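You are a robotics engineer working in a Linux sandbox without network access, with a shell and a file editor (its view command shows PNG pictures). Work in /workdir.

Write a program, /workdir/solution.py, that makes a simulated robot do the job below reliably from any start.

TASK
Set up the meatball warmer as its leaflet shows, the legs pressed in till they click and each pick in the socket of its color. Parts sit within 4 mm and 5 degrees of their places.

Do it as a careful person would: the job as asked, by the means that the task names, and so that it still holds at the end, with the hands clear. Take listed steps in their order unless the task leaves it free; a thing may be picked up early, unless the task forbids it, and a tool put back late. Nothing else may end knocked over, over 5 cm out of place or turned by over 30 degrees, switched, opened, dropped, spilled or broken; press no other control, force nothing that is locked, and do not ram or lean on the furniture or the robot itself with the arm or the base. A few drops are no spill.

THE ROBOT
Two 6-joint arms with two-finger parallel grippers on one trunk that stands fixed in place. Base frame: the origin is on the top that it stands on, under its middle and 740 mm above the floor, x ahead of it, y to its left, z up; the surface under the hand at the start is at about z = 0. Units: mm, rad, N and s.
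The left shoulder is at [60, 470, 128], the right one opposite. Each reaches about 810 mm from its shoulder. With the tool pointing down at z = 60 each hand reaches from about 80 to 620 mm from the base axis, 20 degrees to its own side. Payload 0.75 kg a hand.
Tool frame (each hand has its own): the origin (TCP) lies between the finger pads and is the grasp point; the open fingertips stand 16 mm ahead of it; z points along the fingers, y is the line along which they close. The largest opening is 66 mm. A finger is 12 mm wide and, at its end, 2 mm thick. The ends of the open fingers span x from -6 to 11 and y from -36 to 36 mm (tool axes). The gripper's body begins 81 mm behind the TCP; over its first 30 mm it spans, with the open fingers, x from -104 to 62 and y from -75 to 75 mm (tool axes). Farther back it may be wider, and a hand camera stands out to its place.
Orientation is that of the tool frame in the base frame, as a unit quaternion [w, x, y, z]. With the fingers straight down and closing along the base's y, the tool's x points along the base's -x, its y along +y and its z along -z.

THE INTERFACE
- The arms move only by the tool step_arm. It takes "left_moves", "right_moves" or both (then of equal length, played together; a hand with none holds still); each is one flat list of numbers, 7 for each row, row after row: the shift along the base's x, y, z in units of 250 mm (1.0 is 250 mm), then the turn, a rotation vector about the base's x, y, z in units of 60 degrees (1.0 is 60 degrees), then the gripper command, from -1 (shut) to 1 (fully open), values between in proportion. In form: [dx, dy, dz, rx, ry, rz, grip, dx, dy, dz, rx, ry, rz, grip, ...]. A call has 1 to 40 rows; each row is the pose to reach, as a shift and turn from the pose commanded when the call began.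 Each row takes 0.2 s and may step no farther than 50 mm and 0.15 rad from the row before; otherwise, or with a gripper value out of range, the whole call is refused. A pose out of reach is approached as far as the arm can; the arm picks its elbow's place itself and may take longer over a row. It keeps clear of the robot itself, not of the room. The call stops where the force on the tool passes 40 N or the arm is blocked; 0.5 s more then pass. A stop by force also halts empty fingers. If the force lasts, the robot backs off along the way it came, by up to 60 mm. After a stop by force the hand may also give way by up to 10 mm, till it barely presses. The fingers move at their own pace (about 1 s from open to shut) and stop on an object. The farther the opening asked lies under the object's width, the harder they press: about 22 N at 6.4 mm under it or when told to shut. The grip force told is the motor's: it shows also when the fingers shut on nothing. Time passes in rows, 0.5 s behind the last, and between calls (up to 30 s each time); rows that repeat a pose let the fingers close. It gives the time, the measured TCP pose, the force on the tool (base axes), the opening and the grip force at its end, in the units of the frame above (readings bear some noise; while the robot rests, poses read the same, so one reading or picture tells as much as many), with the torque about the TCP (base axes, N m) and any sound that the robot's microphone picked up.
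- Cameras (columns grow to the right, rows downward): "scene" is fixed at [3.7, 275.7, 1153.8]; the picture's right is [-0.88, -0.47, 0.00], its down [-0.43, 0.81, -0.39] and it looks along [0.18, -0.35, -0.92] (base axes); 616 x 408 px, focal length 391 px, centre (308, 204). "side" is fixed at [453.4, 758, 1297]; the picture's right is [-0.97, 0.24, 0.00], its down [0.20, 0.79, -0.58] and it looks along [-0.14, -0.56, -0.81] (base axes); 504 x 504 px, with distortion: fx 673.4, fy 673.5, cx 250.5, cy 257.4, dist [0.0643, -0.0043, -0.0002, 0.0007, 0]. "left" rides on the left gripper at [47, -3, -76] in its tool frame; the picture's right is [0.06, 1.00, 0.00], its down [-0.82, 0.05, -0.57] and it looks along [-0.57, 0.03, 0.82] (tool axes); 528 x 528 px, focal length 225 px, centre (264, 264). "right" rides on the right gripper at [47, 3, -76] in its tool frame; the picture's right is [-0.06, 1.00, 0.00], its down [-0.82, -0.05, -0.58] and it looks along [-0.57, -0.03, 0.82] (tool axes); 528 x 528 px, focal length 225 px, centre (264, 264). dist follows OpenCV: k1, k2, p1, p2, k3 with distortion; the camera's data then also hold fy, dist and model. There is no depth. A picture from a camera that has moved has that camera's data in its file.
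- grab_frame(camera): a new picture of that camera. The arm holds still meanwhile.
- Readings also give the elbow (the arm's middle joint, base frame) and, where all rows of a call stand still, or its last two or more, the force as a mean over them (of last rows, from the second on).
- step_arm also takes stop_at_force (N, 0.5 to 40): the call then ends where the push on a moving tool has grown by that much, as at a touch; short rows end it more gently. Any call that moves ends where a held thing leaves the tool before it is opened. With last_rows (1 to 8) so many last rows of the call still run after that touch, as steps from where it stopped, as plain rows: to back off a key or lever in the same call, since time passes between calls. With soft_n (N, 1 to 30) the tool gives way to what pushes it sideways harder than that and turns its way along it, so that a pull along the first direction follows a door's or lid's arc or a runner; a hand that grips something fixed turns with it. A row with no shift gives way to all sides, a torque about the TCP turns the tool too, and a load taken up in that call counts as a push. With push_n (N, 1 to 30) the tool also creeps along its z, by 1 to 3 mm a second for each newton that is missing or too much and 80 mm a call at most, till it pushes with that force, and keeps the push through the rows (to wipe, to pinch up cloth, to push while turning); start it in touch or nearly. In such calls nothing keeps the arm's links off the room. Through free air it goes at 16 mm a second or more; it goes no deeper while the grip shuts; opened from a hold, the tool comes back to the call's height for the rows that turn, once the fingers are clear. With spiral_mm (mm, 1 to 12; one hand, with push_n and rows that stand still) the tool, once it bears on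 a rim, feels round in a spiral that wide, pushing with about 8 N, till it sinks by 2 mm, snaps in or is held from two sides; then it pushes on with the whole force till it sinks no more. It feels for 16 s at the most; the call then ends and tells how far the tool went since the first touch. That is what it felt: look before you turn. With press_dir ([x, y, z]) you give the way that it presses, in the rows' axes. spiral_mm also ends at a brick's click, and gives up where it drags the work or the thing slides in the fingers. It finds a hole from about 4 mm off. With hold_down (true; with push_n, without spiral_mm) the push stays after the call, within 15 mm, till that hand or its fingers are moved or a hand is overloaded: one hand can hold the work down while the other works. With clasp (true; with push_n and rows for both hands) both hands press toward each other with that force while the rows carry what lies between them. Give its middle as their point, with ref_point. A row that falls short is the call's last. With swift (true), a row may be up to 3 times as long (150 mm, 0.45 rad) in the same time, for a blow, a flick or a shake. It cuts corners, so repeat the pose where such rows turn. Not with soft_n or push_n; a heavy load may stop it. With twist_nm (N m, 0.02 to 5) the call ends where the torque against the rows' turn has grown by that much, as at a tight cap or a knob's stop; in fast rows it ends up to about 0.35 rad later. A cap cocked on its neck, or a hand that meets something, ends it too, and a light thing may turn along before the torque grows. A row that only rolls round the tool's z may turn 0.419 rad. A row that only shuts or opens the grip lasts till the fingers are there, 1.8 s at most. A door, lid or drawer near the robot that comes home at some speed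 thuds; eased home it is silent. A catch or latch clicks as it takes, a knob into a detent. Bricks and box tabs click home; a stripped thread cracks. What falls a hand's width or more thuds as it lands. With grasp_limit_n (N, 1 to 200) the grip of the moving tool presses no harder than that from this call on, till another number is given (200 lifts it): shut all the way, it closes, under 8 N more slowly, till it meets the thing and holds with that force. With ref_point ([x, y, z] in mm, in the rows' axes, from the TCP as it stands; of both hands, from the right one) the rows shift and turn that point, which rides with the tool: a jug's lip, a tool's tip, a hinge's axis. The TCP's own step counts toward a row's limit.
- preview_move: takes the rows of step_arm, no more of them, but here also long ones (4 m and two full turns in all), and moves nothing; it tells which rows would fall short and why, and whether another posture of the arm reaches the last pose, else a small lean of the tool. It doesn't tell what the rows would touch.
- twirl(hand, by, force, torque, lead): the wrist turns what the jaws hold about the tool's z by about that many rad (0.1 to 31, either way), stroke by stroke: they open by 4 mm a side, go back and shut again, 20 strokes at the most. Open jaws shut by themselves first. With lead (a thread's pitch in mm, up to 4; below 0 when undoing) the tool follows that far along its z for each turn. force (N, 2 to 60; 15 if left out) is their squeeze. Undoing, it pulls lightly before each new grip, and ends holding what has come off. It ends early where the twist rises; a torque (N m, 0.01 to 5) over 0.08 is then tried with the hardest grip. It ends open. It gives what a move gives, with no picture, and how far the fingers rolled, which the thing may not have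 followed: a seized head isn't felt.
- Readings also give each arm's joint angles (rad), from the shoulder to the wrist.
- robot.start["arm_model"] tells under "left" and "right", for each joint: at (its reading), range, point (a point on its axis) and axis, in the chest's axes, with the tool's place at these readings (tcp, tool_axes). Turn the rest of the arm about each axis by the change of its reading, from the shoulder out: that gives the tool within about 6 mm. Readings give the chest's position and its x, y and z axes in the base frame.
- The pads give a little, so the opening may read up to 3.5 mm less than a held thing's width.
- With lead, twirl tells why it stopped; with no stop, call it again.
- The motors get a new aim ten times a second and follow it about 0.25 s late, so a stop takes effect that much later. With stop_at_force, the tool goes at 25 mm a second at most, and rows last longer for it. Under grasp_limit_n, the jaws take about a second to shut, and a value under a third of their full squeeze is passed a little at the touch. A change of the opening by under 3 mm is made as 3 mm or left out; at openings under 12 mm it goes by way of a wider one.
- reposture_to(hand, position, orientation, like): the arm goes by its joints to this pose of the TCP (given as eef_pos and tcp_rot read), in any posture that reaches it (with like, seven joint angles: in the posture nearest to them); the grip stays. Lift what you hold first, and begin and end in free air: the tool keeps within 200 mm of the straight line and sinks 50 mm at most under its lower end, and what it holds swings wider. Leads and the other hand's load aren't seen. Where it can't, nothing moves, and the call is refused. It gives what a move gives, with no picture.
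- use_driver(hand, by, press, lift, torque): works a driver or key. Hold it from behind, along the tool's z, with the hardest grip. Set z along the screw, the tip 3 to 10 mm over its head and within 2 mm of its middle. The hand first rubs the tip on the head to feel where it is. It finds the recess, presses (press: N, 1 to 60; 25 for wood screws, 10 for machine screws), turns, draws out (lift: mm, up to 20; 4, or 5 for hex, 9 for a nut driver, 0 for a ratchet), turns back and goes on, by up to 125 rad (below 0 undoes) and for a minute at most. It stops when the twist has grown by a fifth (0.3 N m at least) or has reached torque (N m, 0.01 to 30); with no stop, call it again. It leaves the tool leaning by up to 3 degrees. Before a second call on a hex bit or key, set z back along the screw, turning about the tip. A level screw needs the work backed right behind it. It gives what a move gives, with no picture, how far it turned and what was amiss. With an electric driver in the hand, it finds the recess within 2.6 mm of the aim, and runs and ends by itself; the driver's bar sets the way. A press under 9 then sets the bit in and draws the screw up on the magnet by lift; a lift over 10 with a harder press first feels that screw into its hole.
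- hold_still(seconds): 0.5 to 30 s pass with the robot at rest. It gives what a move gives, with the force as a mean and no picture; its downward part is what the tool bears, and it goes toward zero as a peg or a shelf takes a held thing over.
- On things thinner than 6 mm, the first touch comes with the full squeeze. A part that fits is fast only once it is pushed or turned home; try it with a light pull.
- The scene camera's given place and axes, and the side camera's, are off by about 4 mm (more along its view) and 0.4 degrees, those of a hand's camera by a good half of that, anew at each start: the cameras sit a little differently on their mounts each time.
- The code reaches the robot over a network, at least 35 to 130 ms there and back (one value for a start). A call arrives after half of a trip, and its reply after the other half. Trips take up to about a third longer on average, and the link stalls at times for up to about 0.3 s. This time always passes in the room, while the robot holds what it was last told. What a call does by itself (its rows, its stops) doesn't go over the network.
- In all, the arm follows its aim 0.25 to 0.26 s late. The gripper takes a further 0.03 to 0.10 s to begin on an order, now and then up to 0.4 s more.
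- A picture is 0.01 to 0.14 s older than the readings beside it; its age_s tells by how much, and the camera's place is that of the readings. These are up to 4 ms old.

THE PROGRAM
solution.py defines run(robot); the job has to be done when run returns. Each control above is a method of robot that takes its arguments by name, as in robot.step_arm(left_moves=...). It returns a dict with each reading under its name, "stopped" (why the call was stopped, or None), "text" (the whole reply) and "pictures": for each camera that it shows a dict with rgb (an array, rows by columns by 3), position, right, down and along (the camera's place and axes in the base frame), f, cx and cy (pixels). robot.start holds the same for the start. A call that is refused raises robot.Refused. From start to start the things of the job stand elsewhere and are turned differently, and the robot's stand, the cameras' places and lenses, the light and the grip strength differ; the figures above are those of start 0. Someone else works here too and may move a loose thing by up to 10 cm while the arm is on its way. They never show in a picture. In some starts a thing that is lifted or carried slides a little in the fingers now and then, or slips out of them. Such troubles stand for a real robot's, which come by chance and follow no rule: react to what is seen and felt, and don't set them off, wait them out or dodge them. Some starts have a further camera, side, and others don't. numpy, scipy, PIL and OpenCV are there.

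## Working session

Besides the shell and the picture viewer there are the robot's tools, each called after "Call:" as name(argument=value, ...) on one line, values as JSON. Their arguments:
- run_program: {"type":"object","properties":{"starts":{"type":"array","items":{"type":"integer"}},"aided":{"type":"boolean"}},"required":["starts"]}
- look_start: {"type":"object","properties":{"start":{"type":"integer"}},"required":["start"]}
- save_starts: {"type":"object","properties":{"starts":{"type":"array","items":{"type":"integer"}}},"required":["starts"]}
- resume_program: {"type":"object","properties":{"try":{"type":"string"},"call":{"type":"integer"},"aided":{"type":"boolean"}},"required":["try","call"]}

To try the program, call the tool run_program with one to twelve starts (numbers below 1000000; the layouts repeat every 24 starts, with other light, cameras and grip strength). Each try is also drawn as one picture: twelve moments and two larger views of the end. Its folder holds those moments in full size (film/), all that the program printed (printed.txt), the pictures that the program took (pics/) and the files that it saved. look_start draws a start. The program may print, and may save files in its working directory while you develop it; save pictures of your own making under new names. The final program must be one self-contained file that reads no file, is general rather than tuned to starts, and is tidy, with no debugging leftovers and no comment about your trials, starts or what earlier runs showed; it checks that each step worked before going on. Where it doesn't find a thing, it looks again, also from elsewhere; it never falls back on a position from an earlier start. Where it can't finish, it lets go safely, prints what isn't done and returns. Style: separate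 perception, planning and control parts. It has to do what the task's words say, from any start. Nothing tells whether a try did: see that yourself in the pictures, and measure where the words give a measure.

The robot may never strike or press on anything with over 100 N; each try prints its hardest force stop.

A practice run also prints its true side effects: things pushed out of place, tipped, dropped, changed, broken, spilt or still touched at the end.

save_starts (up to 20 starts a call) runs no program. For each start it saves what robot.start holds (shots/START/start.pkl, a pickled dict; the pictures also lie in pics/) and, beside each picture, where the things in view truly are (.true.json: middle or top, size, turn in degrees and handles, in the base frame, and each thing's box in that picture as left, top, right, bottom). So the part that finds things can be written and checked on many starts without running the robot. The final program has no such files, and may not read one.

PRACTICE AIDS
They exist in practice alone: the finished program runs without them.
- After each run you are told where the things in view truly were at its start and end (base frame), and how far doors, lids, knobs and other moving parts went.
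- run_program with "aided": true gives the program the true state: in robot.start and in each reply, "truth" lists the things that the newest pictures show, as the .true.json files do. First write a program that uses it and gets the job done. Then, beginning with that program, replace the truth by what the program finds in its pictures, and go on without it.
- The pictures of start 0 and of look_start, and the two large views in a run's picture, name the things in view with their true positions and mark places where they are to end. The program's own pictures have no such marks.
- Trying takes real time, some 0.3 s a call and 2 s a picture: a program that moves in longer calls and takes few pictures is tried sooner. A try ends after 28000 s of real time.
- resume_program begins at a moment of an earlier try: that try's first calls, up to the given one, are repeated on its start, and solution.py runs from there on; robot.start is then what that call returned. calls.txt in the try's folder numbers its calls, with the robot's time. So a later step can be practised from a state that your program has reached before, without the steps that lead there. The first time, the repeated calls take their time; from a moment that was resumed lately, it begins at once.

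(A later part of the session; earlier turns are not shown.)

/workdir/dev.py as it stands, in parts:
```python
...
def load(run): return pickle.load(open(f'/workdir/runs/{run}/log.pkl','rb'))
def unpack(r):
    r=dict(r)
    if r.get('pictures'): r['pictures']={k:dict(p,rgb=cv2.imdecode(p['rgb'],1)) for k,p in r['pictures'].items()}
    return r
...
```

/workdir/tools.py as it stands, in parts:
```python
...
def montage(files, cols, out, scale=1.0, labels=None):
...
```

```bash
cd /workdir; cat src/c_vision.py src/d_scene.py
```

```text
# --------------------------------------------------------------------------------------------
# Perception: pictures and model fitting
# --------------------------------------------------------------------------------------------

def camera_pose(picture):
    """Where a picture's camera is said to be."""
    u, _, v = np.linalg.svd(np.array([picture["right"], picture["down"], picture["along"]], float).T)
    return pose(picture["position"], u @ v)


class View:
    """A picture with the pose of its camera and the part of it that is free to use."""
    DIRECTIONS = 8

    def __init__(self, picture, camera=None):
        self.rgb = np.asarray(picture["rgb"])
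        self.camera = camera_pose(picture) if camera is None else camera
        self.focal = np.array([picture["f"], picture.get("fy", picture["f"])])
        self.centre = np.array([picture["cx"], picture["cy"]]) - 0.5
        self.distortion = picture.get("dist")
        self.tone = cv2.GaussianBlur(np.sqrt(self.rgb.astype(np.float32) + 8), (0, 0), 0.7)
        self.free = np.zeros(self.rgb.shape[:2], np.uint8)
        self.free[3:-3, 3:-3] = 1
        self.gain = np.ones(3)
        self.blockers = []
        self.side = self.joints = self.tool = None     # of the arm that carries the camera
        self._edge_maps = None

    def project(self, points):
        local = (np.asarray(points, float) - self.camera[:3, 3]) @ self.camera[:3, :3]
        flat = local[..., :2] / np.maximum(local[..., 2:], 1e-3)
        if self.distortion is not None:
            square = (flat * flat).sum(-1, keepdims=True)
            flat = flat * (1 + self.distortion[0] * square + self.distortion[1] * square**2)
        return np.clip(flat * self.focal + self.centre, -5000, 5000)

    def index(self, pixels):
        height, width = self.free.shape
        whole = np.rint(pixels).astype(int)
        return np.clip(whole[..., 1], 0, height - 1), np.clip(whole[..., 0], 0, width - 1)

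    def sees(self, points):
        """Which points lie in the free part of the picture, behind none of the known things."""
        seen = self.free[self.index(self.project(points))] > 0
        for shape, frame in self.blockers:
            back = inverse(frame)
            seen &= ~shape.hides(apply(back, points), apply(back, self.camera[:3, 3]), -0.8)
        return seen

    def mask_fingers(self, opening):
        for side in (-1, 1):
            tip = [[10, -1, 17], [-3, -1, 17], [-29, 5, -53], [17, 19, -20], [-29, 30, -53], [23, 30, -40]]
            root = [[x, y, z] for x in (-28, 26) for y in (6, 45) for z in (-45, -70)]
            for corners in (tip, root):
                points = apply(self.tool, (np.array(corners) + [0, opening / 2, 0]) * [1, side, 1])
                cv2.fillConvexPoly(self.free, cv2.convexHull(self.project(points).astype(np.int32)), 0)

    def colours(self, points):
        """White-balanced colours at these points."""
        return np.maximum(self.tone[self.index(self.project(points))]**2 - 8, 0) * self.gain + 3

    def edge_maps(self):
        """Per direction, how near each pixel is to an edge that runs across it."""
        if self._edge_maps is None:
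            soft = cv2.GaussianBlur(self.tone, (0, 0), 0.8)
            across, down = cv2.Sobel(soft, -1, 1, 0) / 8, cv2.Sobel(soft, -1, 0, 1) / 8
            maps = []
            for angle in np.arange(self.DIRECTIONS) * np.pi / self.DIRECTIONS:
                slope = np.linalg.norm(across * float(np.cos(angle)) + down * float(np.sin(angle)), axis=2)
                near = cv2.dilate(slope**2 / (slope**2 + 0.1), np.ones((2, 2)))
                maps.append(cv2.GaussianBlur(near, (0, 0), 1.3) * self.free)
            self._edge_maps = np.array(maps)
        return self._edge_maps

    def outline(self, shape, frame):
        """A shape's edge samples with their pixels and their normals in the picture."""
        samples = shape.edges(apply(inverse(frame), self.camera[:3, 3]))
        points = apply(frame, samples[:, :3])
        pixels = self.project(points)
        tangents = unit(self.project(points + 0.1 * samples[:, 3:6] @ frame[:3, :3].T) - pixels)
        return samples, pixels, np.c_[-tangents[:, 1], tangents[:, 0]]

    def match(self, shape, frame, reach):
        """For each sample in sight, the likeliest edge within reach pixels along its normal."""
        samples, pixels, normals = self.outline(shape, frame)
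        seen = self.sees(apply(frame, samples[:, :3]))
        samples, pixels, normals = samples[seen], pixels[seen], normals[seen]
        if not seen.any():
            return Matches(self, samples[:, :3], pixels, normals, np.zeros(0), np.zeros(0), len(seen))
        steps = np.arange(-reach - 0.5, reach + 0.6, 0.5)
        profile = 0
        for aside in (-1, 0, 1):
            start = pixels + aside * normals[:, ::-1] * [1, -1]
            grid = (start[:, None] + steps[None, :, None] * normals[:, None]).astype(np.float32)
            profile = profile + cv2.remap(self.tone, grid[..., 0], grid[..., 1], cv2.INTER_CUBIC,
                                          borderMode=cv2.BORDER_REPLICATE) / 3
        steps, slope = steps[1:-1], profile[:, 2:] - profile[:, :-2]
        strength = np.where(samples[:, 6:] * slope.sum(2) > 0, 0, np.linalg.norm(slope, axis=2))
        peak = np.zeros(strength.shape, bool)
        peak[:, 1:-1] = (strength[:, 1:-1] >= strength[:, :-2]) & (strength[:, 1:-1] > strength[:, 2:])
        merit = peak * strength / (strength + 1) * np.exp(-(steps / reach)**2)
        row, best = np.arange(len(merit)), np.clip(merit.argmax(1), 1, len(steps) - 2)
        before, at, after = (strength[row, best + k] for k in (-1, 0, 1))
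        miss = steps[best] + 0.25 * np.clip((before - after) / (before - 2 * at + after - 1e-9), -1, 1)
        weight = peak[row, best] * at**2 / (at**2 + 0.2)
        return Matches(self, samples[:, :3], pixels + miss[:, None] * normals, normals, weight, miss, len(seen))


@dataclass
class Matches:
    view: View
    points: np.ndarray
    pixels: np.ndarray
    normals: np.ndarray
    weights: np.ndarray
    misses: np.ndarray
    expected: int

    def linearise(self, frame):
        """Misses in pixels, and how they change with a twist of the frame."""
        points = apply(frame, self.points)
        pixels = self.view.project(points)
        slope = np.stack([((self.view.project(points + 0.05 * axis) - pixels) * self.normals).sum(1) / 0.05
                          for axis in frame[:3, :3].T], axis=1)
        return ((pixels - self.pixels) * self.normals).sum(1), np.c_[slope, np.cross(self.points, slope)]


@dataclass
class Fit:
    frame: np.ndarray
    score: float              # the share of the edges in sight that were found
    in_sight: float           # the share of the edges that were in sight
    information: np.ndarray


def spread(shift, turn):
    """A covariance of twists from standard deviations in mm and in degrees."""
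    return np.diag(np.r_[np.broadcast_to(shift, 3), np.broadcast_to(turn, 3) * DEG]**2)


def refine(views, shape, frame, prior, covariance, reaches=(5, 3, 2, 2)):
    """Moves a shape onto the edges near it, held back by a prior pose."""
    stiffness = np.linalg.inv(covariance)
    information = np.zeros((6, 6))
    for reach in reaches:
        matches = [view.match(shape, frame, reach) for view in views]
        for _ in range(3):
            miss, slope = (np.concatenate(parts) for parts in zip(*(m.linearise(frame) for m in matches)))
            weight = np.concatenate([m.weights for m in matches]) / (1 + (4 * miss / reach)**2) * 4 / reach
            information = slope.T @ (weight[:, None] * slope)
            pull = slope.T @ (weight * miss) + stiffness @ to_twist(inverse(prior) @ frame)
            frame = frame @ from_twist(-np.linalg.solve(information + stiffness, pull))
    matches = [view.match(shape, frame, 2) for view in views]
    seen = sum(len(m.weights) for m in matches)
    found = sum((m.weights * np.exp(-m.misses**2)).sum() for m in matches)
    return Fit(frame, found / (seen + 4), seen / sum(m.expected for m in matches), information)


def rough_scores(views, shape, frame, twists):
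    """How well a shape lies on edges at many poses near one frame."""
    turns = Rotation.from_rotvec(twists[:, 3:]).as_matrix()
    total, count = np.zeros(len(twists)), np.zeros(len(twists))
    expected = 0
    for view in views:
        samples, _, normals = view.outline(shape, frame)
        keep = np.linspace(0, len(samples) - 1, min(len(samples), 160)).astype(int)
        direction = np.rint(heading(normals[keep].T) / np.pi * view.DIRECTIONS).astype(int) % view.DIRECTIONS
        points = samples[keep, :3] @ turns.transpose(0, 2, 1) + twists[:, None, :3]
        index = view.index(view.project(apply(frame, points)))
        total += view.edge_maps()[(direction, *index)].sum(1)
        count += view.free[index].sum(1)
        expected += len(keep)
    return total / (count + 0.15 * expected)


def track(views, shape, prior, covariance, tries=1500, starts=4):
    """The best fit of a shape within the given uncertainty round a pose."""
    random = np.random.default_rng(0)
    root = np.linalg.cholesky(covariance).T
    twists = random.normal(size=(tries, 6)) @ root
    for scale in (0.35, 0.15, 0):
        best = twists[np.argsort(-rough_scores(views, shape, prior, twists))[:16]]
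        twists = np.repeat(best, 30, axis=0) + scale * random.normal(size=(480, 6)) @ root
    frames = [prior] + [prior @ from_twist(twist) for twist in best[::16 // starts]]
    fits = [refine(views, shape, frame, prior, covariance) for frame in frames]
    stiffness = np.linalg.inv(covariance)

    def merit(fit):
        away = to_twist(inverse(prior) @ fit.frame)
        return fit.score - 0.002 * away @ stiffness @ away
    return max(fits, key=merit)


# --------------------------------------------------------------------------------------------
# Perception: calibration of the arms against the board
# --------------------------------------------------------------------------------------------

class Calibration:
    """The board's pose and the errors of both arms, from all hand pictures of the board.

    The unknowns are the board's x, y and yaw and, for each arm, six joint offsets, a shift of the
    hand and a turn of the camera on it.
    """
    ARM_SPREAD = np.r_[np.array([1.2, 0.4, 0.4, 3, 3, 3]) * DEG, 0.7, 0.7, 0.7, np.full(3, 0.15 * DEG)]
    SPREAD = np.r_[10, 10, 1.5 * DEG, ARM_SPREAD, ARM_SPREAD]
    SLICES = {"left": slice(3, 15), "right": slice(15, 27)}
    NOISE = spread(0.25, 0.07)

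    def __init__(self, mounts):
        self.said_mounts, self.mounts = dict(mounts), dict(mounts)
        self.prior, self.values = np.zeros(len(self.SPREAD)), np.zeros(len(self.SPREAD))
        self.covariance = np.diag(self.SPREAD**2)
        self.sightings = []

    def expect_board(self, board):
        self.prior[:3] = self.values[:3] = *board[:2, 3], heading(board[:, 0])

    def fit_mount(self, side, pictures, readings):
        """Finds where the camera sits on the hand from the open fingers in its pictures."""
        said = from_twist(np.mean([to_twist(inverse(tool) @ camera_pose(picture))
                                   for picture, tool in zip(pictures, readings)], axis=0))
        fingers = track([View(picture, said) for picture in pictures], finger_shape(MAX_OPENING), pose(),
                        spread(3, 0.02), starts=2)
        self.said_mounts[side], self.mounts[side] = said, inverse(fingers.frame) @ said

    def view(self, side, picture, opening):
        """A hand camera's picture at its true pose."""
        joints = solve_joints(side, camera_pose(picture) @ inverse(self.said_mounts[side]))
        view = View(picture, self.camera(side, joints))
        view.side, view.joints, view.tool = side, joints, self.tool(side, joints)
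        view.mask_fingers(opening)
        return view

    def learn(self, view):
        """Looks for the board in a hand camera's view and, if it is there, learns from it."""
        fit = track([view], BOARD, self.board(), self._board_uncertainty(view.side, view.joints), tries=4000)
        if fit.score > 0.5:
            self._add(view.side, view.joints, inverse(view.camera) @ fit.frame, fit.information)
        return fit.score > 0.5

    def board(self, values=None):
        x, y, yaw = (self.values if values is None else values)[:3]
        return pose([x, y, 0], rot_z(yaw))

    def tool(self, side, joints, values=None):
        """The true pose of the tool at these joint readings."""
        errors = (self.values if values is None else values)[self.SLICES[side]]
        return forward(side, joints + errors[:6]) @ pose(errors[6:9])

    def joints(self, side, tool):
        """The joint readings at which the tool truly has this pose."""
        errors = self.values[self.SLICES[side]]
        return solve_joints(side, tool @ pose(-errors[6:9])) - errors[:6]

    def camera(self, side, joints, values=None):
        errors = (self.values if values is None else values)[self.SLICES[side]]
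        return self.tool(side, joints, values) @ self.mounts[side] @ pose(axes=rotation(errors[9:]))

    def _board_uncertainty(self, side, joints):
        """The covariance of where the board appears to a hand camera."""
        def appears(values):
            return inverse(self.camera(side, joints, values)) @ self.board(values)
        back = inverse(appears(self.values))
        slope = np.array([to_twist(back @ appears(self.values + step)) / step.sum()
                          for step in np.diag(self.SPREAD * 1e-3)]).T
        return slope @ self.covariance @ slope.T + 4 * self.NOISE

    def _add(self, side, joints, seen, information):
        """Takes in the board's pose as seen in a camera's frame."""
        error = np.linalg.inv(information + 1e-6 * np.eye(6)) + self.NOISE
        self.sightings.append((side, joints, inverse(seen), np.linalg.cholesky(np.linalg.inv(error)).T))
        result = least_squares(self._misses, self.values, x_scale=self.SPREAD, loss="soft_l1", f_scale=2.5,
                               max_nfev=8)
        self.values, self.covariance = result.x, np.linalg.inv(result.jac.T @ result.jac)

    def _misses(self, values):
        board = self.board(values)
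        misses = [weight @ to_twist(back @ inverse(self.camera(side, joints, values)) @ board)
                  for side, joints, back, weight in self.sightings]
        return np.concatenate([(values - self.prior) / self.SPREAD, *misses])


# --------------------------------------------------------------------------------------------
# Perception: what is where
# --------------------------------------------------------------------------------------------

BOARD_SOLID = Shape(tubes=BOARD.tubes + [(*seat, 24.4, 26.5, BOARD_TOP, 24.3) for seat in CUP_SEATS]
                    + [(*seat, 0, 9.3, BOARD_TOP, 23) for seat in LEG_SEATS],
                    boxes=[((*-BOARD_HALF, 0), (*BOARD_HALF, BOARD_TOP))])
TRAY_SOLID = Shape(boxes=[((*-TRAY_HALF, 0), (*TRAY_HALF, TRAY_TOP)),
                          ((TRAY_HALF[0] - 6, -TRAY_HALF[1], 0), (*TRAY_HALF, 24))])
LEAFLET = Shape(boxes=[((200, -215, 0), (350, 215, 480))])     # in the board's frame
ROBOT_BODY = Shape(tubes=[(0, 0, 0, 60, 0, 900)] + [(x, y, 0, radius, 0, top) for x, y, _ in SHOULDERS.values()
                                                    for radius, top in ((92, 45), (65, 170))])
WALLS = Shape(boxes=[((-200, -900, 0), (900, -655, 900)), ((680, -900, 0), (900, 900, 900))])
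UNSURVEYED = Shape(boxes=[((0, -700, 0), (700, 700, 95))])


def grid(*ranges):
    return np.array(list(product(*(np.arange(*limits) for limits in ranges))), float)


def find_board(view):
    """The board's rough pose, from a picture of the whole table."""
    outline = Shape(BOARD.lines[:4])
    centre = pose([330, 0, 0])
    places = grid((-120, 120, 6), (-220, 220, 6), (-12, 13, 3))
    twists = np.c_[places[:, :2], np.zeros((len(places), 3)), places[:, 2] * DEG]
    best = twists[np.argsort(-rough_scores([view], outline, centre, twists))[:12]]
    fits = [refine([view], BOARD, frame, frame, spread([8, 8, 0.1], [0.01, 0.01, 3]), (3, 2, 2))
            for frame in (centre @ from_twist(twist) for twist in best)]
    return max(fits, key=lambda fit: fit.score)


class Scene:
    def __init__(self, calibration):
        self.calibration = calibration
        self.trays = []
        self.parts = []

    @property
    def board(self):
        return self.calibration.board()

    def obstacles(self, without=None):
        fixed = [(BOARD_SOLID, self.board), (LEAFLET, self.board), (ROBOT_BODY, pose()), (WALLS, pose())]
        return (fixed + ([(TRAY_SOLID, tray) for tray in self.trays] or [(UNSURVEYED, pose())])
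                + [(part.kind.shape, part.frame) for part in self.parts if part is not without])
```

```bash
cd /workdir; cat src/e_planning.py src/f_control.py src/g_job.py; cat build.py wrap.py hooks.py dev.py
```

```text
# --------------------------------------------------------------------------------------------
# Planning
# --------------------------------------------------------------------------------------------

OTHER_SIDE = {"left": "right", "right": "left"}
FOREARM_SHAPE = Shape(tubes=[(0, 0, 0, 40, -30, FOREARM)])
LINE_OF_SIGHT = unit(np.array([-0.09, 0, 1]))    # through the middle of a hand camera's free field
FAR = 40.0


def clearance(tools, spheres, obstacles):
    """For each tool pose, the gap between spheres that ride on the tool and the obstacles."""
    tools = np.array(tools)
    points = (spheres[:, :3] @ tools[:, :3, :3].transpose(0, 2, 1) + tools[:, None, :3, 3]).reshape(-1, 3)
    radii = np.tile(spheres[:, 3], len(tools))
    gaps = np.minimum(points[:, 2] - radii, FAR)
    for shape, frame in obstacles:
        near = np.linalg.norm(points - apply(frame, shape.centre), axis=1) < shape.radius + radii + gaps
        if near.any():
            gaps[near] = np.minimum(gaps[near], shape.distance(apply(inverse(frame), points[near])) - radii[near])
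    return gaps.reshape(len(tools), -1).min(1)


class Planner:
    """Chooses grasps, viewpoints and routes that the arms reach and that touch nothing."""
    TRAVEL_GAP = 14.0

    def __init__(self, scene, calibration, arms):
        self.scene, self.calibration, self.arms = scene, calibration, arms

    def obstacles(self, side, without=None):
        other = self.arms[OTHER_SIDE[side]]
        return self.scene.obstacles(without) + [(hand_shape(MAX_OPENING), other.tool),
                                                (FOREARM_SHAPE, forearm_frame(other.side, other.joints))]

    def room(self, side, tool):
        """How far a pose is from the limits of the joints, and from the mast, in rad."""
        wrist = tool[:3, 3] - HAND * tool[:3, 2]
        return min(joint_room(self.calibration.joints(side, tool)), (np.hypot(*wrist[:2]) - 200) / 200)

    def routes(self, side, start, end, spheres, obstacles):
        """Lists of strokes from one pose to another that stay clear, the lowest first."""
        end_gaps = clearance([start, end], spheres, obstacles)
        least_room = min(0, self.room(side, start), self.room(side, end)) - 0.03
        floors = np.arange(min(start[2, 3], end[2, 3]), 340, 15)
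        for sweep, floor in product((self._turning, self._turning_back, self._by_joints), floors):
            over_start, over_end = (raised(tool, max(0, floor - tool[2, 3])) for tool in (start, end))
            across = sweep(side, over_start, over_end)
            if across is None:
                continue
            strokes = [straight(start, over_start), across, straight(over_end, end)]
            tools = np.array([start] + [tool for stroke in strokes for tool in waypoints(stroke, 20, 0.15)])
            needed = np.min([gap - 1.5 + 0.2 * np.linalg.norm(tools[:, :3, 3] - tool[:3, 3], axis=1)
                             for gap, tool in zip(end_gaps, (start, end))], axis=0)
            if (all(self.room(side, tool) > least_room for tool in tools) and self._unbroken(side, tools)
                    and (clearance(tools, spheres, obstacles) > np.minimum(needed, self.TRAVEL_GAP)).all()):
                yield strokes

    def viewpoints(self, side, target, distance, obstacles, cost):
        """Tool poses that show a point to the hand camera, the cheapest first."""
        radial = heading(target - SHOULDERS[side])
        offset = self.calibration.mounts[side][:3, 3] + distance * LINE_OF_SIGHT
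        options = []
        for turn, lean in product(np.arange(-120, 121, 30) * DEG, np.arange(-30, 61, 15) * DEG):
            axes = tool_axes(radial + turn, lean)
            tool = pose(target - axes @ offset, axes)
            room = self.room(side, tool)
            if room > 0.05:
                options.append((cost(tool) + 0.15 * abs(turn) + max(0, 0.25 - room), tool))
        tools = [tool for _, tool in sorted(options, key=lambda option: option[0])]
        gaps = clearance(tools, hand_spheres(MAX_OPENING), obstacles) if tools else []
        return [tool for tool, gap in zip(tools, gaps) if gap > 20]

    def _unbroken(self, side, tools):
        joints = [self.calibration.joints(side, tool) for tool in tools]
        return len(tools) < 2 or np.abs(np.diff(joints, axis=0)).max() < 0.45

    @staticmethod
    def _turning(side, start, end, long_way=False):
        """Round the shoulder, with the tool turning about one axis."""
        shoulder = SHOULDERS[side]
        first, last = (np.array([heading(v), np.hypot(v[0], v[1]), v[2]])
                       for v in (start[:3, 3] - shoulder, end[:3, 3] - shoulder))
        turn = rotation_vector(end[:3, :3] @ start[:3, :3].T)
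        if long_way and np.linalg.norm(turn) < 1:
            return None
        turn = turn - 2 * np.pi * unit(turn) * long_way

        def stroke(share):
            bearing, radius, height = first + share * (last - first)
            return pose(shoulder + rot_z(bearing) @ [radius, 0, height], rotation(share * turn) @ start[:3, :3])
        return stroke

    def _turning_back(self, side, start, end):
        return self._turning(side, start, end, long_way=True)

    def _by_joints(self, side, start, end):
        first, last = (self.calibration.joints(side, tool) for tool in (start, end))
        return lambda share: self.calibration.tool(side, first + share * (last - first))


# --------------------------------------------------------------------------------------------
# Control
# --------------------------------------------------------------------------------------------

class Trouble(Exception):
    """A step did not go as planned."""


def reading_pose(reading, side):
    w, x, y, z = reading[f"{side}_tcp_rot"]
    return pose(reading[f"{side}_eef_pos"], Rotation.from_quat([x, y, z, w]).as_matrix())


class Arm:
    """Moves one tool to true poses, in spite of the friction and the sag of its joints.

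    Friction makes each joint trail its aim by a fixed slack, so the aim is put ahead by that much
    whenever a joint has to move. What remains is taken up by reckoning the aim anew from the readings.
    """
    SAG = np.array([0, 0.45, 0.45, 0, 0, 0]) * DEG
    LEAST_MOVE = 0.03 * DEG
    FAST, CARRYING, SLOW = (34, 0.12), (24, 0.09), (5, 0.03)

    def __init__(self, robot, side, calibration):
        self.robot, self.side, self.calibration = robot, side, calibration
        self.reading = robot.start
        self.aim = self.joints + self.SAG
        self.opening = self.width

    @property
    def joints(self):
        return solve_joints(self.side, reading_pose(self.reading, self.side))

    @property
    def tool(self):
        return self.calibration.tool(self.side, self.joints)

    @property
    def width(self):
        return self.reading[f"{self.side}_width"]

    def slack(self, joints):
        reach = np.linalg.norm((forward(self.side, joints)[:3, 3] - SHOULDERS[self.side])[:2])
        return np.array([0.13, np.clip(0.0016 * reach, 0.3, 0.85), 0.4, 0.15, 0.18, 0.16]) * DEG

    def follow(self, strokes, pace, rest=0, touching=False, **options):
        """Runs along strokes; touching says that the tool may be held back at their end."""
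        tools = [tool for stroke in strokes for tool in waypoints(stroke, *pace)]
        aims, moved, lead = self._aims(tools)
        self._play(aims + aims[-1:] * rest, **options)
        joints = self.joints
        if not touching:
            slack = self.slack(joints)
            self.aim = np.where(moved, joints + lead, np.clip(self.aim, joints - slack, joints + slack))

    def settle(self, target, tolerance=0.5, point=(0, 0, 0), tries=5):
        """Corrects the pose until a point of the tool is this near its target."""
        for _ in range(tries):
            if steps_between(self.tool @ pose(point), target @ pose(point), tolerance, tolerance * 0.6 * DEG) < 1:
                return
            self.follow([straight(self.tool, target)], self.SLOW)

    def grip(self, opening, **options):
        self.opening = opening
        self._play([self.aim], **options)

    def can_follow(self, strokes):
        """Asks the robot whether it would reach every pose of these strokes."""
        tools = [tool for stroke in strokes for tool in waypoints(stroke, 80, 0.4)]
        aims = [self.calibration.joints(self.side, tool) for tool in tools[-40:]]
        try:
            return "short" not in self.robot.preview_move(**self._rows(aims))["text"] if aims else True
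        except self.robot.Refused:
            return True

    def picture(self):
        return self.robot.grab_frame(camera=self.side)["pictures"][self.side]

    def _aims(self, tools):
        anchor = self.joints
        lead, moved, aims = self.aim - anchor, np.zeros(6, bool), [self.aim]
        for tool in tools:
            goal = self.calibration.joints(self.side, tool)
            moves = np.abs(goal - anchor) > self.LEAST_MOVE
            lead = np.where(moves, np.sign(goal - anchor) * self.slack(goal), lead)
            anchor, moved = np.where(moves, goal, anchor), moved | moves
            steps = steps_between(self._commanded(aims[-1]), self._commanded(anchor + lead), 46, 0.14)
            aims += list(np.linspace(aims[-1], anchor + lead, int(steps) + 2)[1:])
        return aims[1:] or aims, moved, lead

    def _commanded(self, aim):
        return forward(self.side, aim - self.SAG)

    def _rows(self, aims):
        start, rows = self._commanded(self.aim), []
        for tool in map(self._commanded, aims):
            rows += [*(tool[:3, 3] - start[:3, 3]) / 250,
                     *rotation_vector(tool[:3, :3] @ start[:3, :3].T) / (60 * DEG),
                     np.clip(2 * self.opening / MAX_OPENING - 1, -1, 1)]
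        return {f"{self.side}_moves": [float(value) for value in rows]}

    def _play(self, aims, **options):
        for batch in np.array_split(aims, (len(aims) + 39) // 40):
            self.reading = self.robot.step_arm(**self._rows(batch), **options)
            self.aim = batch[-1]
            if self.reading["stopped"] or "out of reach" in self.reading["text"]:
                self.aim = self.joints + self.SAG
                raise Trouble(f"the {self.side} arm was stopped ({self.reading['stopped'] or 'out of reach'})")


# --------------------------------------------------------------------------------------------
# The job
# --------------------------------------------------------------------------------------------

SIDES = ("left", "right")
OUTWARD = {"left": 1, "right": -1}


class Job:
    def __init__(self, robot):
        self.robot = robot
        self.calibration = Calibration({side: inverse(reading_pose(robot.start, side))
                                        @ camera_pose(robot.start["pictures"][side]) for side in SIDES})
        self.arms = {side: Arm(robot, side, self.calibration) for side in SIDES}
        self.scene = Scene(self.calibration)
        self.planner = Planner(self.scene, self.calibration, self.arms)

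    def travel(self, arm, end, rest=0):
        obstacles = self.planner.obstacles(arm.side)
        routes = self.planner.routes(arm.side, arm.tool, end, hand_spheres(arm.opening), obstacles)
        for strokes in islice(routes, 4):
            if arm.can_follow(strokes):
                return arm.follow(strokes, Arm.FAST, rest)
        raise Trouble(f"the {arm.side} arm finds no way")

    def park(self, arm):
        self.travel(arm, pose([290, 440 * OUTWARD[arm.side], 230], DOWN))

    def visit(self, arm, tools):
        """Goes to the first of these poses that there is a way to."""
        for tool in tools[:6]:
            try:
                return self.travel(arm, tool, rest=1)
            except Trouble:
                continue
        raise Trouble(f"the {arm.side} arm finds no viewpoint")

    def look(self, arm):
        return self.calibration.view(arm.side, arm.picture(), arm.width)

    def calibrate(self, arm):
        pictures, readings = [], []
        for distance, turn, lean in ((290, 0, 15), (220, -60, 0), (200, -60, 40), (240, 0, 55), (190, 0, 20),
                                     (260, 60, 40), (200, 80, 10)):
            target = apply(self.scene.board, [0, 20 * OUTWARD[arm.side], 20])
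            wanted = tool_axes(heading(target - SHOULDERS[arm.side]) + turn * DEG, lean * DEG)
            self.visit(arm, self.planner.viewpoints(
                arm.side, target, distance, self.planner.obstacles(arm.side),
                lambda tool: 3 * np.linalg.norm(tool[:3, :3] - wanted)))
            pictures.append(arm.picture())
            readings.append(reading_pose(arm.reading, arm.side))
        self.calibration.fit_mount(arm.side, pictures, readings)
        return sum(self.calibration.learn(self.calibration.view(arm.side, picture, arm.width))
                   for picture in pictures)

    def survey(self, arm):
        views = []
        for x, y, yaw in ((420, 230, 0), (290, 220, 0), (150, 260, 60), (170, 420, 0), (290, 430, 0), (420, 430, 0)):
            wanted = tool_axes(-yaw * OUTWARD[arm.side] * DEG, 5 * DEG)
            self.visit(arm, self.planner.viewpoints(
                arm.side, np.array([x, y * OUTWARD[arm.side], 10]), 290, self.planner.obstacles(arm.side),
                lambda tool: 3 * np.linalg.norm(tool[:3, :3] - wanted)))
            views.append(self.look(arm))
        return views


def run(robot):
    job = Job(robot)
    job.calibration.expect_board(find_board(View(robot.start["pictures"]["scene"])).frame)
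    for arm in job.arms.values():
        job.park(arm)
    robot.grab_frame(camera="scene")
    for arm in job.arms.values():
        print(job.calibrate(arm))
        job.survey(arm)
        job.park(arm)
    for arm in job.arms.values():
        for k, (p, yaw, lean) in enumerate((([333, -50, 120], 57, 10), ([330, 330, 110], 0, 0), ([333, 0, 150], 90, 50))):
            o = OUTWARD[arm.side]
            t = pose([p[0], p[1] * o if k else p[1], p[2]], tool_axes(-o * yaw * DEG, lean * DEG + 0.3 * (o > 0 and k == 0)))
            job.travel(arm, t)
            arm.settle(t)
            for d in ([3, 0, 0], [3, -2, 0], [2, -2, -10], [2, -2, -20], [0, 0, -18]):
                arm.settle(shifted(t, d))
        job.park(arm)
import glob,sys
s=''.join(open(f).read() for f in sorted(glob.glob('/workdir/src/[a-z]_*.py')))
if '--dev' in sys.argv: s+='\n_HOOKS='+repr(open('/workdir/hooks.py').read())+open('/workdir/wrap.py').read()
open('/workdir/solution.py','w').write(s); compile(s,'solution.py','exec'); print(len(s.split('\n')),'lines')


# ---- development wrapper ----
import pickle as _pk, time as _time, traceback as _tb
_TRACE=[]
_NOW={'clock':0,'n':0,'truth':None}
np.set_printoptions(suppress=True,linewidth=200,precision=1)
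def trace(*a):
    _TRACE.append('%4d %6.1f '%(_NOW['n'],_NOW['clock'])+' '.join(('%.2f'%x if isinstance(x,float) else str(x)) for x in a))
    if _NOW.get('echo'): print(_TRACE[-1])
def _tw(f): return to_twist(f)/np.r_[1,1,1,DEG,DEG,DEG]
def _pack(r):
    r=dict(r)
    if r.get('pictures'): r['pictures']={k:dict(p,rgb=cv2.imencode('.png',np.asarray(p['rgb']))[1]) for k,p in r['pictures'].items()}
    return r
class _Rec:
    def __init__(s,robot): s._r=robot; s.start=robot.start; s.Refused=robot.Refused; s.log=[('start',{},_pack(robot.start))]; _NOW['truth']=robot.start.get('truth')
    def __getattr__(s,name):
        def call(**kw):
            _NOW['n']+=1
            try: r=getattr(s._r,name)(**kw)
            except s.Refused as e: s.log.append((name,kw,{'refused':str(e)})); trace('REFUSED',name,str(e)[:200]); raise
            s.log.append((name,kw,_pack(r))); _NOW['clock']=r.get('clock',_NOW['clock'])
            if name=='grab_frame' and r.get('truth'): _NOW['truth']=r['truth']
            if name!='grab_frame':
                extra=[l for l in r['text'].split('\n') if not l.startswith(('clock','left_','right_','chest','left joints','right joints','every row'))]
                if extra: trace(name,'|'.join(extra)[:260])
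            return r
        return call
def _hook(owner,name,after):
    if not hasattr(owner,name): return
    f=getattr(owner,name)
    def g(*a,**k):
        n=_NOW['n']
        try: r=f(*a,**k)
        except Trouble as e: trace('TROUBLE in',name,e); raise
        after(r,_NOW['n']-n,*a,**k); return r
    setattr(owner,name,g)
exec(_HOOKS)
_run=run
def run(robot):
    rec=_Rec(robot); t=_time.time()
    try: _run(rec)
    except Exception: trace(_tb.format_exc()); print(_tb.format_exc()[-700:])
    finally:
        if not _NOW.get('echo'):
            trace('end; real',_time.time()-t,'cpu',_time.process_time())
            open('trace.txt','w').write('\n'.join(_TRACE)+'\n'); _pk.dump(rec.log,open('log.pkl','wb'))
_hook(Arm,'settle',lambda r,n,s,t,*a,**k: trace('  settle',s.side,n,s.tool[:3,3]-t[:3,3],_tw(inverse(t)@s.tool)[3:]))
_hook(Job,'calibrate',lambda r,n,s,a: trace('calibrated',a.side,r,s.calibration.values[:2],s.calibration.values[s.calibration.SLICES[a.side]][:6]/DEG,s.calibration.mounts[a.side][:3,3]-s.calibration.said_mounts[a.side][:3,3]))
_hook(Job,'travel',lambda r,n,s,a,e,*x,**k: None)
import glob, pickle, json, sys
exec(''.join(open(f).read() for f in sorted(glob.glob('/workdir/src/[a-e]_*.py'))))
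from tools import montage, pics, bgr
np.set_printoptions(suppress=True,linewidth=200,precision=2)
def reading_pose(r,side):
    w,x,y,z=r[side+'_tcp_rot']; return pose(r[side+'_eef_pos'],Rotation.from_quat([x,y,z,w]).as_matrix())
def draw(v,items,scale=2,crop=None,gamma=1):
    im=cv2.resize((255*(v.rgb[:,:,::-1]/255.)**gamma).astype(np.uint8),None,fx=scale,fy=scale,interpolation=cv2.INTER_CUBIC); allp=[]
    for k,(sh,fr) in enumerate(items):
        S,px,n=v.outline(sh,fr); ok=v.sees(apply(fr,S[:,:3])); allp.append(px)
        for u,o in zip((px+.5)*scale-.5,ok):
            if o: cv2.circle(im,(int(round(u[0])),int(round(u[1]))),1,[(0,255,0),(255,0,255),(255,255,0)][k%3],-1)
    if crop:
        c=np.clip((allp[0].min(0)+allp[0].max(0))/2*scale,crop//2,np.array(im.shape[1::-1])-crop//2).astype(int); im=im[c[1]-crop//2:c[1]+crop//2,c[0]-crop//2:c[0]+crop//2]
    return im
def calibrate_old(run,guess):
    P=pics(run); given={}; mounts={}
    for side in ('left','right'):
        E=[e for e in P if e['cam']==side]
        given[side]=from_twist(np.mean([to_twist(inverse(reading_pose(e['r'],side))@camera_pose(e['pic'])) for e in E],0))
        V=[View(e['pic'],given[side]) for e in E if e['tag']=='board'][:3]
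        f=track(V,finger_shape(66),np.eye(4),spread(3,0.02)); mounts[side]=inverse(f.frame)@given[side]
    cal=Calibration(guess,mounts)
    def view(e):
        side=e['cam']; q=solve_joints(side,camera_pose(e['pic'])@inverse(given[side])); v=View(e['pic'],cal.camera(side,q)); v.mask_fingers(cal.tool(side,q),e['r'][side+'_width']); v.q=q; return v
    B=[e for e in P if e['tag']=='board']; n=len(B)//2
    for e in B[:8]+B[n:n+8]:
        v=view(e); f=track([v],BOARD,cal.board(),cal.board_uncertainty(e['cam'],v.q),4000)
        if f.score>.5: cal.add(e['cam'],v.q,inverse(v.camera)@f.frame,f.information)
        else: print('miss',f.score)
    return cal,view,P
def load(run): return pickle.load(open(f'/workdir/runs/{run}/log.pkl','rb'))
def unpack(r):
    r=dict(r)
    if r.get('pictures'): r['pictures']={k:dict(p,rgb=cv2.imdecode(p['rgb'],1)) for k,p in r['pictures'].items()}
    return r
def cmds(L,side):
    T=reading_pose(L[0][2],side); out=[]
    for n,(name,kw,r) in enumerate(L):
        if name=='step_arm' and side+'_moves' in kw and 'refused' not in r:
            R=np.reshape(kw[side+'_moves'],(-1,7)); x=R[-1]; T=pose(T[:3,3]+x[:3]*250,rotation(x[3:6]*60*DEG)@T[:3,:3])
            qj=np.array(r[side+'_joint angles'])[[0,1,3,4,5,6]]*(np.array([-1,1,1,-1,1,-1]) if side=='left' else 1)
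            out.append((n,len(R),solve_joints(side,T),solve_joints(side,reading_pose(r,side)),qj))
    return out
```

View /workdir/start0/pics/000_scene.png

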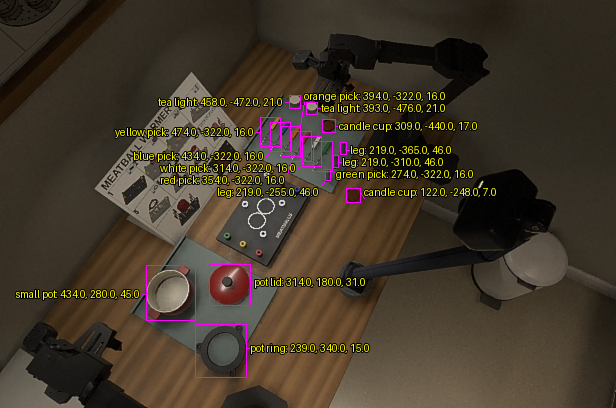

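View /workdir/start0/pics/000_side.png

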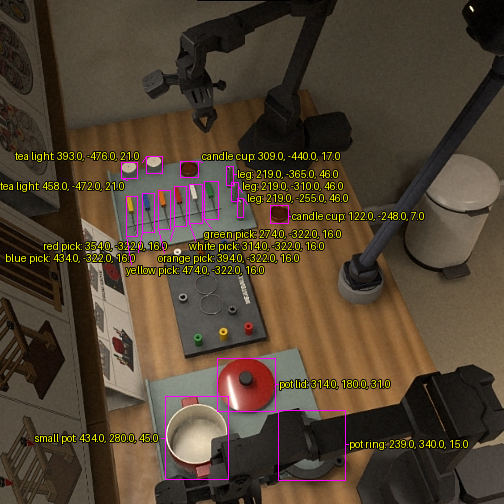

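```bash
cd /workdir; cat tools.py fake.py; ls runs; ls runs/008_start0; python3 -c "
from dev import *
L=load('008_start0')
for t in L[0][2]['truth']: print(t)
"
```

```text
import cv2, numpy as np, pickle, json, glob, os
def montage(files, cols, out, scale=1.0, labels=None):
    ims=[cv2.imread(f) if isinstance(f,str) else f for f in files]
    h=max(i.shape[0] for i in ims); w=max(i.shape[1] for i in ims)
    rows=(len(ims)+cols-1)//cols
    M=np.zeros((rows*h,cols*w,3),np.uint8)
    for k,i in enumerate(ims):
        i=i.copy()
        if labels: cv2.putText(i,str(labels[k]),(5,20),0,0.7,(0,255,255),2)
        M[k//cols*h:k//cols*h+i.shape[0],k%cols*w:k%cols*w+i.shape[1]]=i
    if scale!=1: M=cv2.resize(M,None,fx=scale,fy=scale,interpolation=cv2.INTER_AREA if scale<1 else cv2.INTER_CUBIC)
    cv2.imwrite(out,M)
def pics(run,tag=None,side=None):
    return [e for e in pickle.load(open(f'runs/{run}/log.pkl','rb')) if e['kind']=='pic' and (tag is None or e['tag']==tag) and (side is None or e['cam']==side)]
def bgr(e): return np.ascontiguousarray(e['pic']['rgb'][:,:,::-1])
"""kinematics-only stand-in robot: checks that the planning code runs"""
import pickle,numpy as np
exec(open('/workdir/solution.py').read())
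class Fake:
    class Refused(Exception): pass
    def __init__(s,k=0):
        s.start=pickle.load(open(f'/workdir/shots/{k}/start.pkl','rb')); s.T={a:reading_pose(s.start,a) for a in SIDES}; s.w={a:66 for a in SIDES}; s.t=0
        s.m={a:inverse(s.T[a])@camera_pose(s.start['pictures'][a]) for a in SIDES}
    def reading(s):
        r=dict(stopped=None,text='clock',clock=s.t)
        for a in SIDES:
            x,y,z,w=Rotation.from_matrix(s.T[a][:3,:3]).as_quat(); r.update({a+'_eef_pos':s.T[a][:3,3],a+'_tcp_rot':[w,x,y,z],a+'_width':s.w[a]})
        return r
    def preview_move(s,**k): return dict(text='every row is in reach')
    def step_arm(s,**k):
        for a in SIDES:
            if a+'_moves' in k:
                R=np.reshape(k[a+'_moves'],(-1,7)); assert len(R)<=40; T0=p=s.T[a]
                for r in R:
                    T=pose(T0[:3,3]+r[:3]*250,rotation(r[3:6]*60*DEG)@T0[:3,:3]); assert steps_between(p,T,50,.15)<1; p=T
                s.T[a]=T; s.w[a]=33*(r[6]+1); s.t+=.2*len(R)+.5
        return s.reading()
    def grab_frame(s,camera):
        p=dict(s.start['pictures'][camera])
        if camera in SIDES: C=s.T[camera]@s.m[camera]; p.update(position=C[:3,3],right=C[:3,0],down=C[:3,1],along=C[:3,2]); print('   pic',camera,s.T[camera][:3,3],s.T[camera][:3,2],solve_joints(camera,s.T[camera]),round(s.t))
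        return dict(pictures={camera:p})
if __name__=='__main__':
    _NOW['echo']=1; Calibration.learn=lambda s,v:1; Calibration.fit_mount=lambda *a:0
    run(Fake(3))
002_start1
004_start0
005_start0
005_start24
005_start48
006_start1
006_start3
006_start8
007_start0
008_start0
008_start1
008_start10
008_start11
008_start2
008_start3
008_start4
008_start5
008_start6
008_start7
008_start8
008_start9
009_start0
010_start0
010_start1
calls.txt
film
film.png
log.pkl
pics
printed.txt
solution.py
trace.txt
{'name': 'candle cup', 'centre': [122.0, -248.0, 7.0], 'size': [46.0, 46.0, 14.0], 'yaw': -115.0, 'tilt': 0, 'foot_top_z': [0.0, 14.0]}
{'name': 'tea light', 'centre': [393.0, -476.0, 21.0], 'size': [38.0, 38.0, 21.0], 'yaw': -21.0, 'tilt': 0, 'foot_top_z': [10.0, 31.0]}
{'name': 'candle cup', 'centre': [309.0, -440.0, 17.0], 'size': [46.0, 46.0, 14.0], 'yaw': 90.0, 'tilt': 0, 'foot_top_z': [10.0, 24.0]}
{'name': 'tea light', 'centre': [458.0, -472.0, 21.0], 'size': [38.0, 38.0, 21.0], 'yaw': -166.0, 'tilt': 0, 'foot_top_z': [10.0, 31.0]}
{'name': 'pot ring', 'centre': [239.0, 340.0, 15.0], 'size': [135.0, 137.0, 9.0], 'yaw': -67.0, 'tilt': 0, 'foot_top_z': [10.0, 19.0]}
{'name': 'small pot', 'centre': [434.0, 280.0, 45.0], 'size': [157.0, 116.0, 69.0], 'yaw': -90.0, 'tilt': 0, 'foot_top_z': [10.0, 79.0]}
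{'name': 'pot lid', 'centre': [314.0, 180.0, 31.0], 'size': [118.0, 118.0, 42.0], 'yaw': 90.0, 'tilt': 0, 'foot_top_z': [10.0, 52.0]}
{'name': 'green pick', 'centre': [274.0, -322.0, 16.0], 'size': [12.0, 12.0, 125.0], 'yaw': -101.0, 'tilt': 90, 'foot_top_z': [10.0, 22.0]}
{'name': 'white pick', 'centre': [314.0, -322.0, 16.0], 'size': [12.0, 12.0, 125.0], 'yaw': -101.0, 'tilt': 90, 'foot_top_z': [10.0, 22.0]}
{'name': 'red pick', 'centre': [354.0, -322.0, 16.0], 'size': [12.0, 12.0, 125.0], 'yaw': -101.0, 'tilt': 90, 'foot_top_z': [10.0, 22.0]}
{'name': 'orange pick', 'centre': [394.0, -322.0, 16.0], 'size': [12.0, 12.0, 125.0], 'yaw': -101.0, 'tilt': 90, 'foot_top_z': [10.0, 22.0]}
{'name': 'blue pick', 'centre': [434.0, -322.0, 16.0], 'size': [12.0, 12.0, 125.0], 'yaw': -101.0, 'tilt': 90, 'foot_top_z': [10.0, 22.0]}
{'name': 'yellow pick', 'centre': [474.0, -322.0, 16.0], 'size': [12.0, 12.0, 125.0], 'yaw': -101.0, 'tilt': 90, 'foot_top_z': [10.0, 22.0]}
{'name': 'leg', 'centre': [219.0, -255.0, 46.0], 'size': [15.0, 15.0, 71.0], 'yaw': 90.0, 'tilt': 0, 'foot_top_z': [10.0, 81.0]}
{'name': 'leg', 'centre': [219.0, -310.0, 46.0], 'size': [15.0, 15.0, 71.0], 'yaw': 90.0, 'tilt': 0, 'foot_top_z': [10.0, 81.0]}
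{'name': 'leg', 'centre': [219.0, -365.0, 46.0], 'size': [15.0, 15.0, 71.0], 'yaw': 90.0, 'tilt': 0, 'foot_top_z': [10.0, 81.0]}
```

```bash
cd /workdir; python3 -c "
from dev import *
L=load('008_start3')
P=[(n,kw['camera'],unpack(r)) for n,(name,kw,r) in enumerate(L) if name=='grab_frame']
print([(n,c) for n,c,r in P])
ims=[r['pictures'][c]['rgb'][:,:,::-1] for n,c,r in P if c!='scene']
montage(ims[7:13]+ims[20:26],4,'tmp/m.png',0.75)
for k in range(24):
    T=json.load(open(glob.glob(f'shots/{k}/pics/*scene.true.json')[0]))
    T=T if isinstance(T,list) else T['things']
    print(k,' '.join('%s(%d,%d,%d%s)'%(t['name'].split()[-1],*t['centre'],' t%d'%t['tilt'] if t['tilt'] else '') for t in T if 'pick' not in t['name'] and t['name']!='leg'), [ (t['centre'][:2]) for t in T if t['name']=='leg'][:1],[ (t['centre'][:2]) for t in T if 'pick' in t['name']][:1])
"
```

```text
[(5, 'scene'), (8, 'left'), (11, 'left'), (14, 'left'), (17, 'left'), (20, 'left'), (23, 'left'), (26, 'left'), (29, 'left'), (32, 'left'), (35, 'left'), (38, 'left'), (41, 'left'), (44, 'left'), (49, 'right'), (52, 'right'), (55, 'right'), (58, 'right'), (61, 'right'), (64, 'right'), (67, 'right'), (70, 'right'), (73, 'right'), (76, 'right'), (79, 'right'), (82, 'right'), (85, 'right')]
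0 cup(122,-248,7) light(393,-476,21) cup(309,-440,17) light(458,-472,21) ring(239,340,15) pot(434,280,45) lid(314,180,31) [[219.0, -255.0]] [[274.0, -322.0]]
1 cup(215,-489,14 t21) light(384,-440,21) cup(309,-440,17) light(456,-440,21) ring(233,342,15) pot(402,338,45) lid(298,222,31) [[219.0, -255.0]] [[274.0, -323.0]]
2 cup(236,-487,15 t22) light(384,-440,21) cup(309,-440,17) light(487,-464,21) ring(254,391,13 t9) pot(434,280,45) lid(314,180,31) [[219.0, -255.0]] [[274.0, -323.0]]
3 cup(150,-305,13 t16) light(373,-434,21) cup(298,-438,17) light(460,-455,21) ring(233,402,12 t7) pot(411,291,45) lid(295,186,31) [[199.0, -257.0]] [[257.0, -322.0]]
4 cup(191,-435,15 t22) light(367,-389,21) cup(305,-389,17) light(452,-391,21) ring(241,437,13 t9) pot(434,330,45) lid(314,230,31) [[217.0, -203.0]] [[271.0, -271.0]]
5 cup(141,-361,7) light(384,-440,21) cup(301,-478,17) light(462,-462,21) ring(235,363,15) pot(415,375,45) lid(298,202,31) [[219.0, -255.0]] [[274.0, -323.0]]
6 cup(128,-359,7) light(384,-440,21) cup(309,-440,17) light(481,-435,21) ring(229,375,15) pot(418,306,45) lid(301,203,31) [[219.0, -255.0]] [[274.0, -322.0]]
7 cup(129,-340,7) light(394,-487,18 t31) cup(321,-478,17) light(487,-454,21) ring(233,364,15) pot(415,280,45) lid(296,179,31) [[219.0, -255.0]] [[274.0, -323.0]]
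8 cup(144,-249,7) light(374,-423,21) cup(303,-405,17) light(479,-422,21) ring(250,434,15) pot(419,351,45) lid(295,257,31) [[209.0, -222.0]] [[265.0, -288.0]]
9 cup(213,-486,15 t23) light(384,-440,21) cup(309,-440,17) light(456,-440,21) ring(252,383,14 t9) pot(434,280,45) lid(314,180,31) [[219.0, -255.0]] [[274.0, -322.0]]
10 cup(141,-317,7) light(384,-440,21) cup(309,-440,17) light(479,-439,21) ring(256,369,15) pot(434,280,45) lid(314,180,31) [[219.0, -255.0]] [[274.0, -323.0]]
11 cup(121,-242,7) light(387,-482,21) cup(298,-458,17) light(442,-447,21) ring(248,355,15) pot(449,362,45) lid(314,180,31) [[204.0, -263.0]] [[259.0, -330.0]]
12 cup(157,-243,12 t14) light(377,-437,21) cup(302,-480,16 t27) light(468,-474,21) ring(264,362,15) pot(429,290,45) lid(304,196,31) [[213.0, -251.0]] [[268.0, -319.0]]
13 cup(139,-268,7) light(402,-424,21) cup(309,-440,17) light(463,-430,21) ring(163,291,12 t7) pot(368,391,43 t14) lid(314,180,31) [[219.0, -255.0]] [[274.0, -323.0]]
14 cup(188,-524,17) light(373,-523,21) cup(302,-532,16 t26) light(430,-527,21) ring(209,287,15) pot(393,276,45) lid(301,150,31) [[214.0, -301.0]] [[268.0, -370.0]]
15 cup(135,-274,7) light(402,-486,18 t32) cup(327,-454,17) light(473,-463,21) ring(180,339,13 t9) pot(419,272,45) lid(300,171,31) [[219.0, -255.0]] [[274.0, -322.0]]
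16 cup(134,-300,7) light(384,-440,21) cup(309,-440,17) light(448,-447,21) ring(271,392,13 t8) pot(423,278,45) lid(300,181,31) [[219.0, -255.0]] [[274.0, -322.0]]
17 cup(134,-247,7) light(392,-425,21) cup(306,-412,17) light(456,-390,21) ring(260,401,15) pot(434,330,45) lid(314,230,31) [[219.0, -205.0]] [[274.0, -272.0]]
18 cup(206,-452,17) light(384,-440,21) cup(309,-440,17) light(454,-431,21) ring(116,279,11 t6) pot(410,357,45) lid(295,199,31) [[219.0, -255.0]] [[274.0, -322.0]]
19 cup(241,-440,14 t20) light(384,-390,21) cup(309,-390,17) light(447,-427,21) ring(245,425,15) pot(442,416,45) lid(303,235,31) [[219.0, -205.0]] [[274.0, -272.0]]
20 cup(139,-346,7) light(384,-440,21) cup(309,-440,17) light(441,-461,21) ring(216,370,15 t9) pot(425,369,45) lid(308,182,31) [[219.0, -255.0]] [[274.0, -323.0]]
21 cup(171,-232,13 t18) light(375,-474,21) cup(309,-485,15 t24) light(487,-447,21) ring(158,307,13 t7) pot(387,366,45) lid(300,183,31) [[219.0, -255.0]] [[274.0, -322.0]]
22 cup(138,-311,7) light(384,-451,21) cup(309,-440,17) light(476,-441,21) ring(135,203,11 t5) pot(319,388,43 t14) lid(304,178,31) [[219.0, -255.0]] [[274.0, -322.0]]
23 cup(249,-459,17) light(369,-460,21) cup(309,-440,17) light(479,-486,18 t32) ring(262,329,15) pot(445,383,45) lid(308,200,31) [[219.0, -255.0]] [[274.0, -322.0]]
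```

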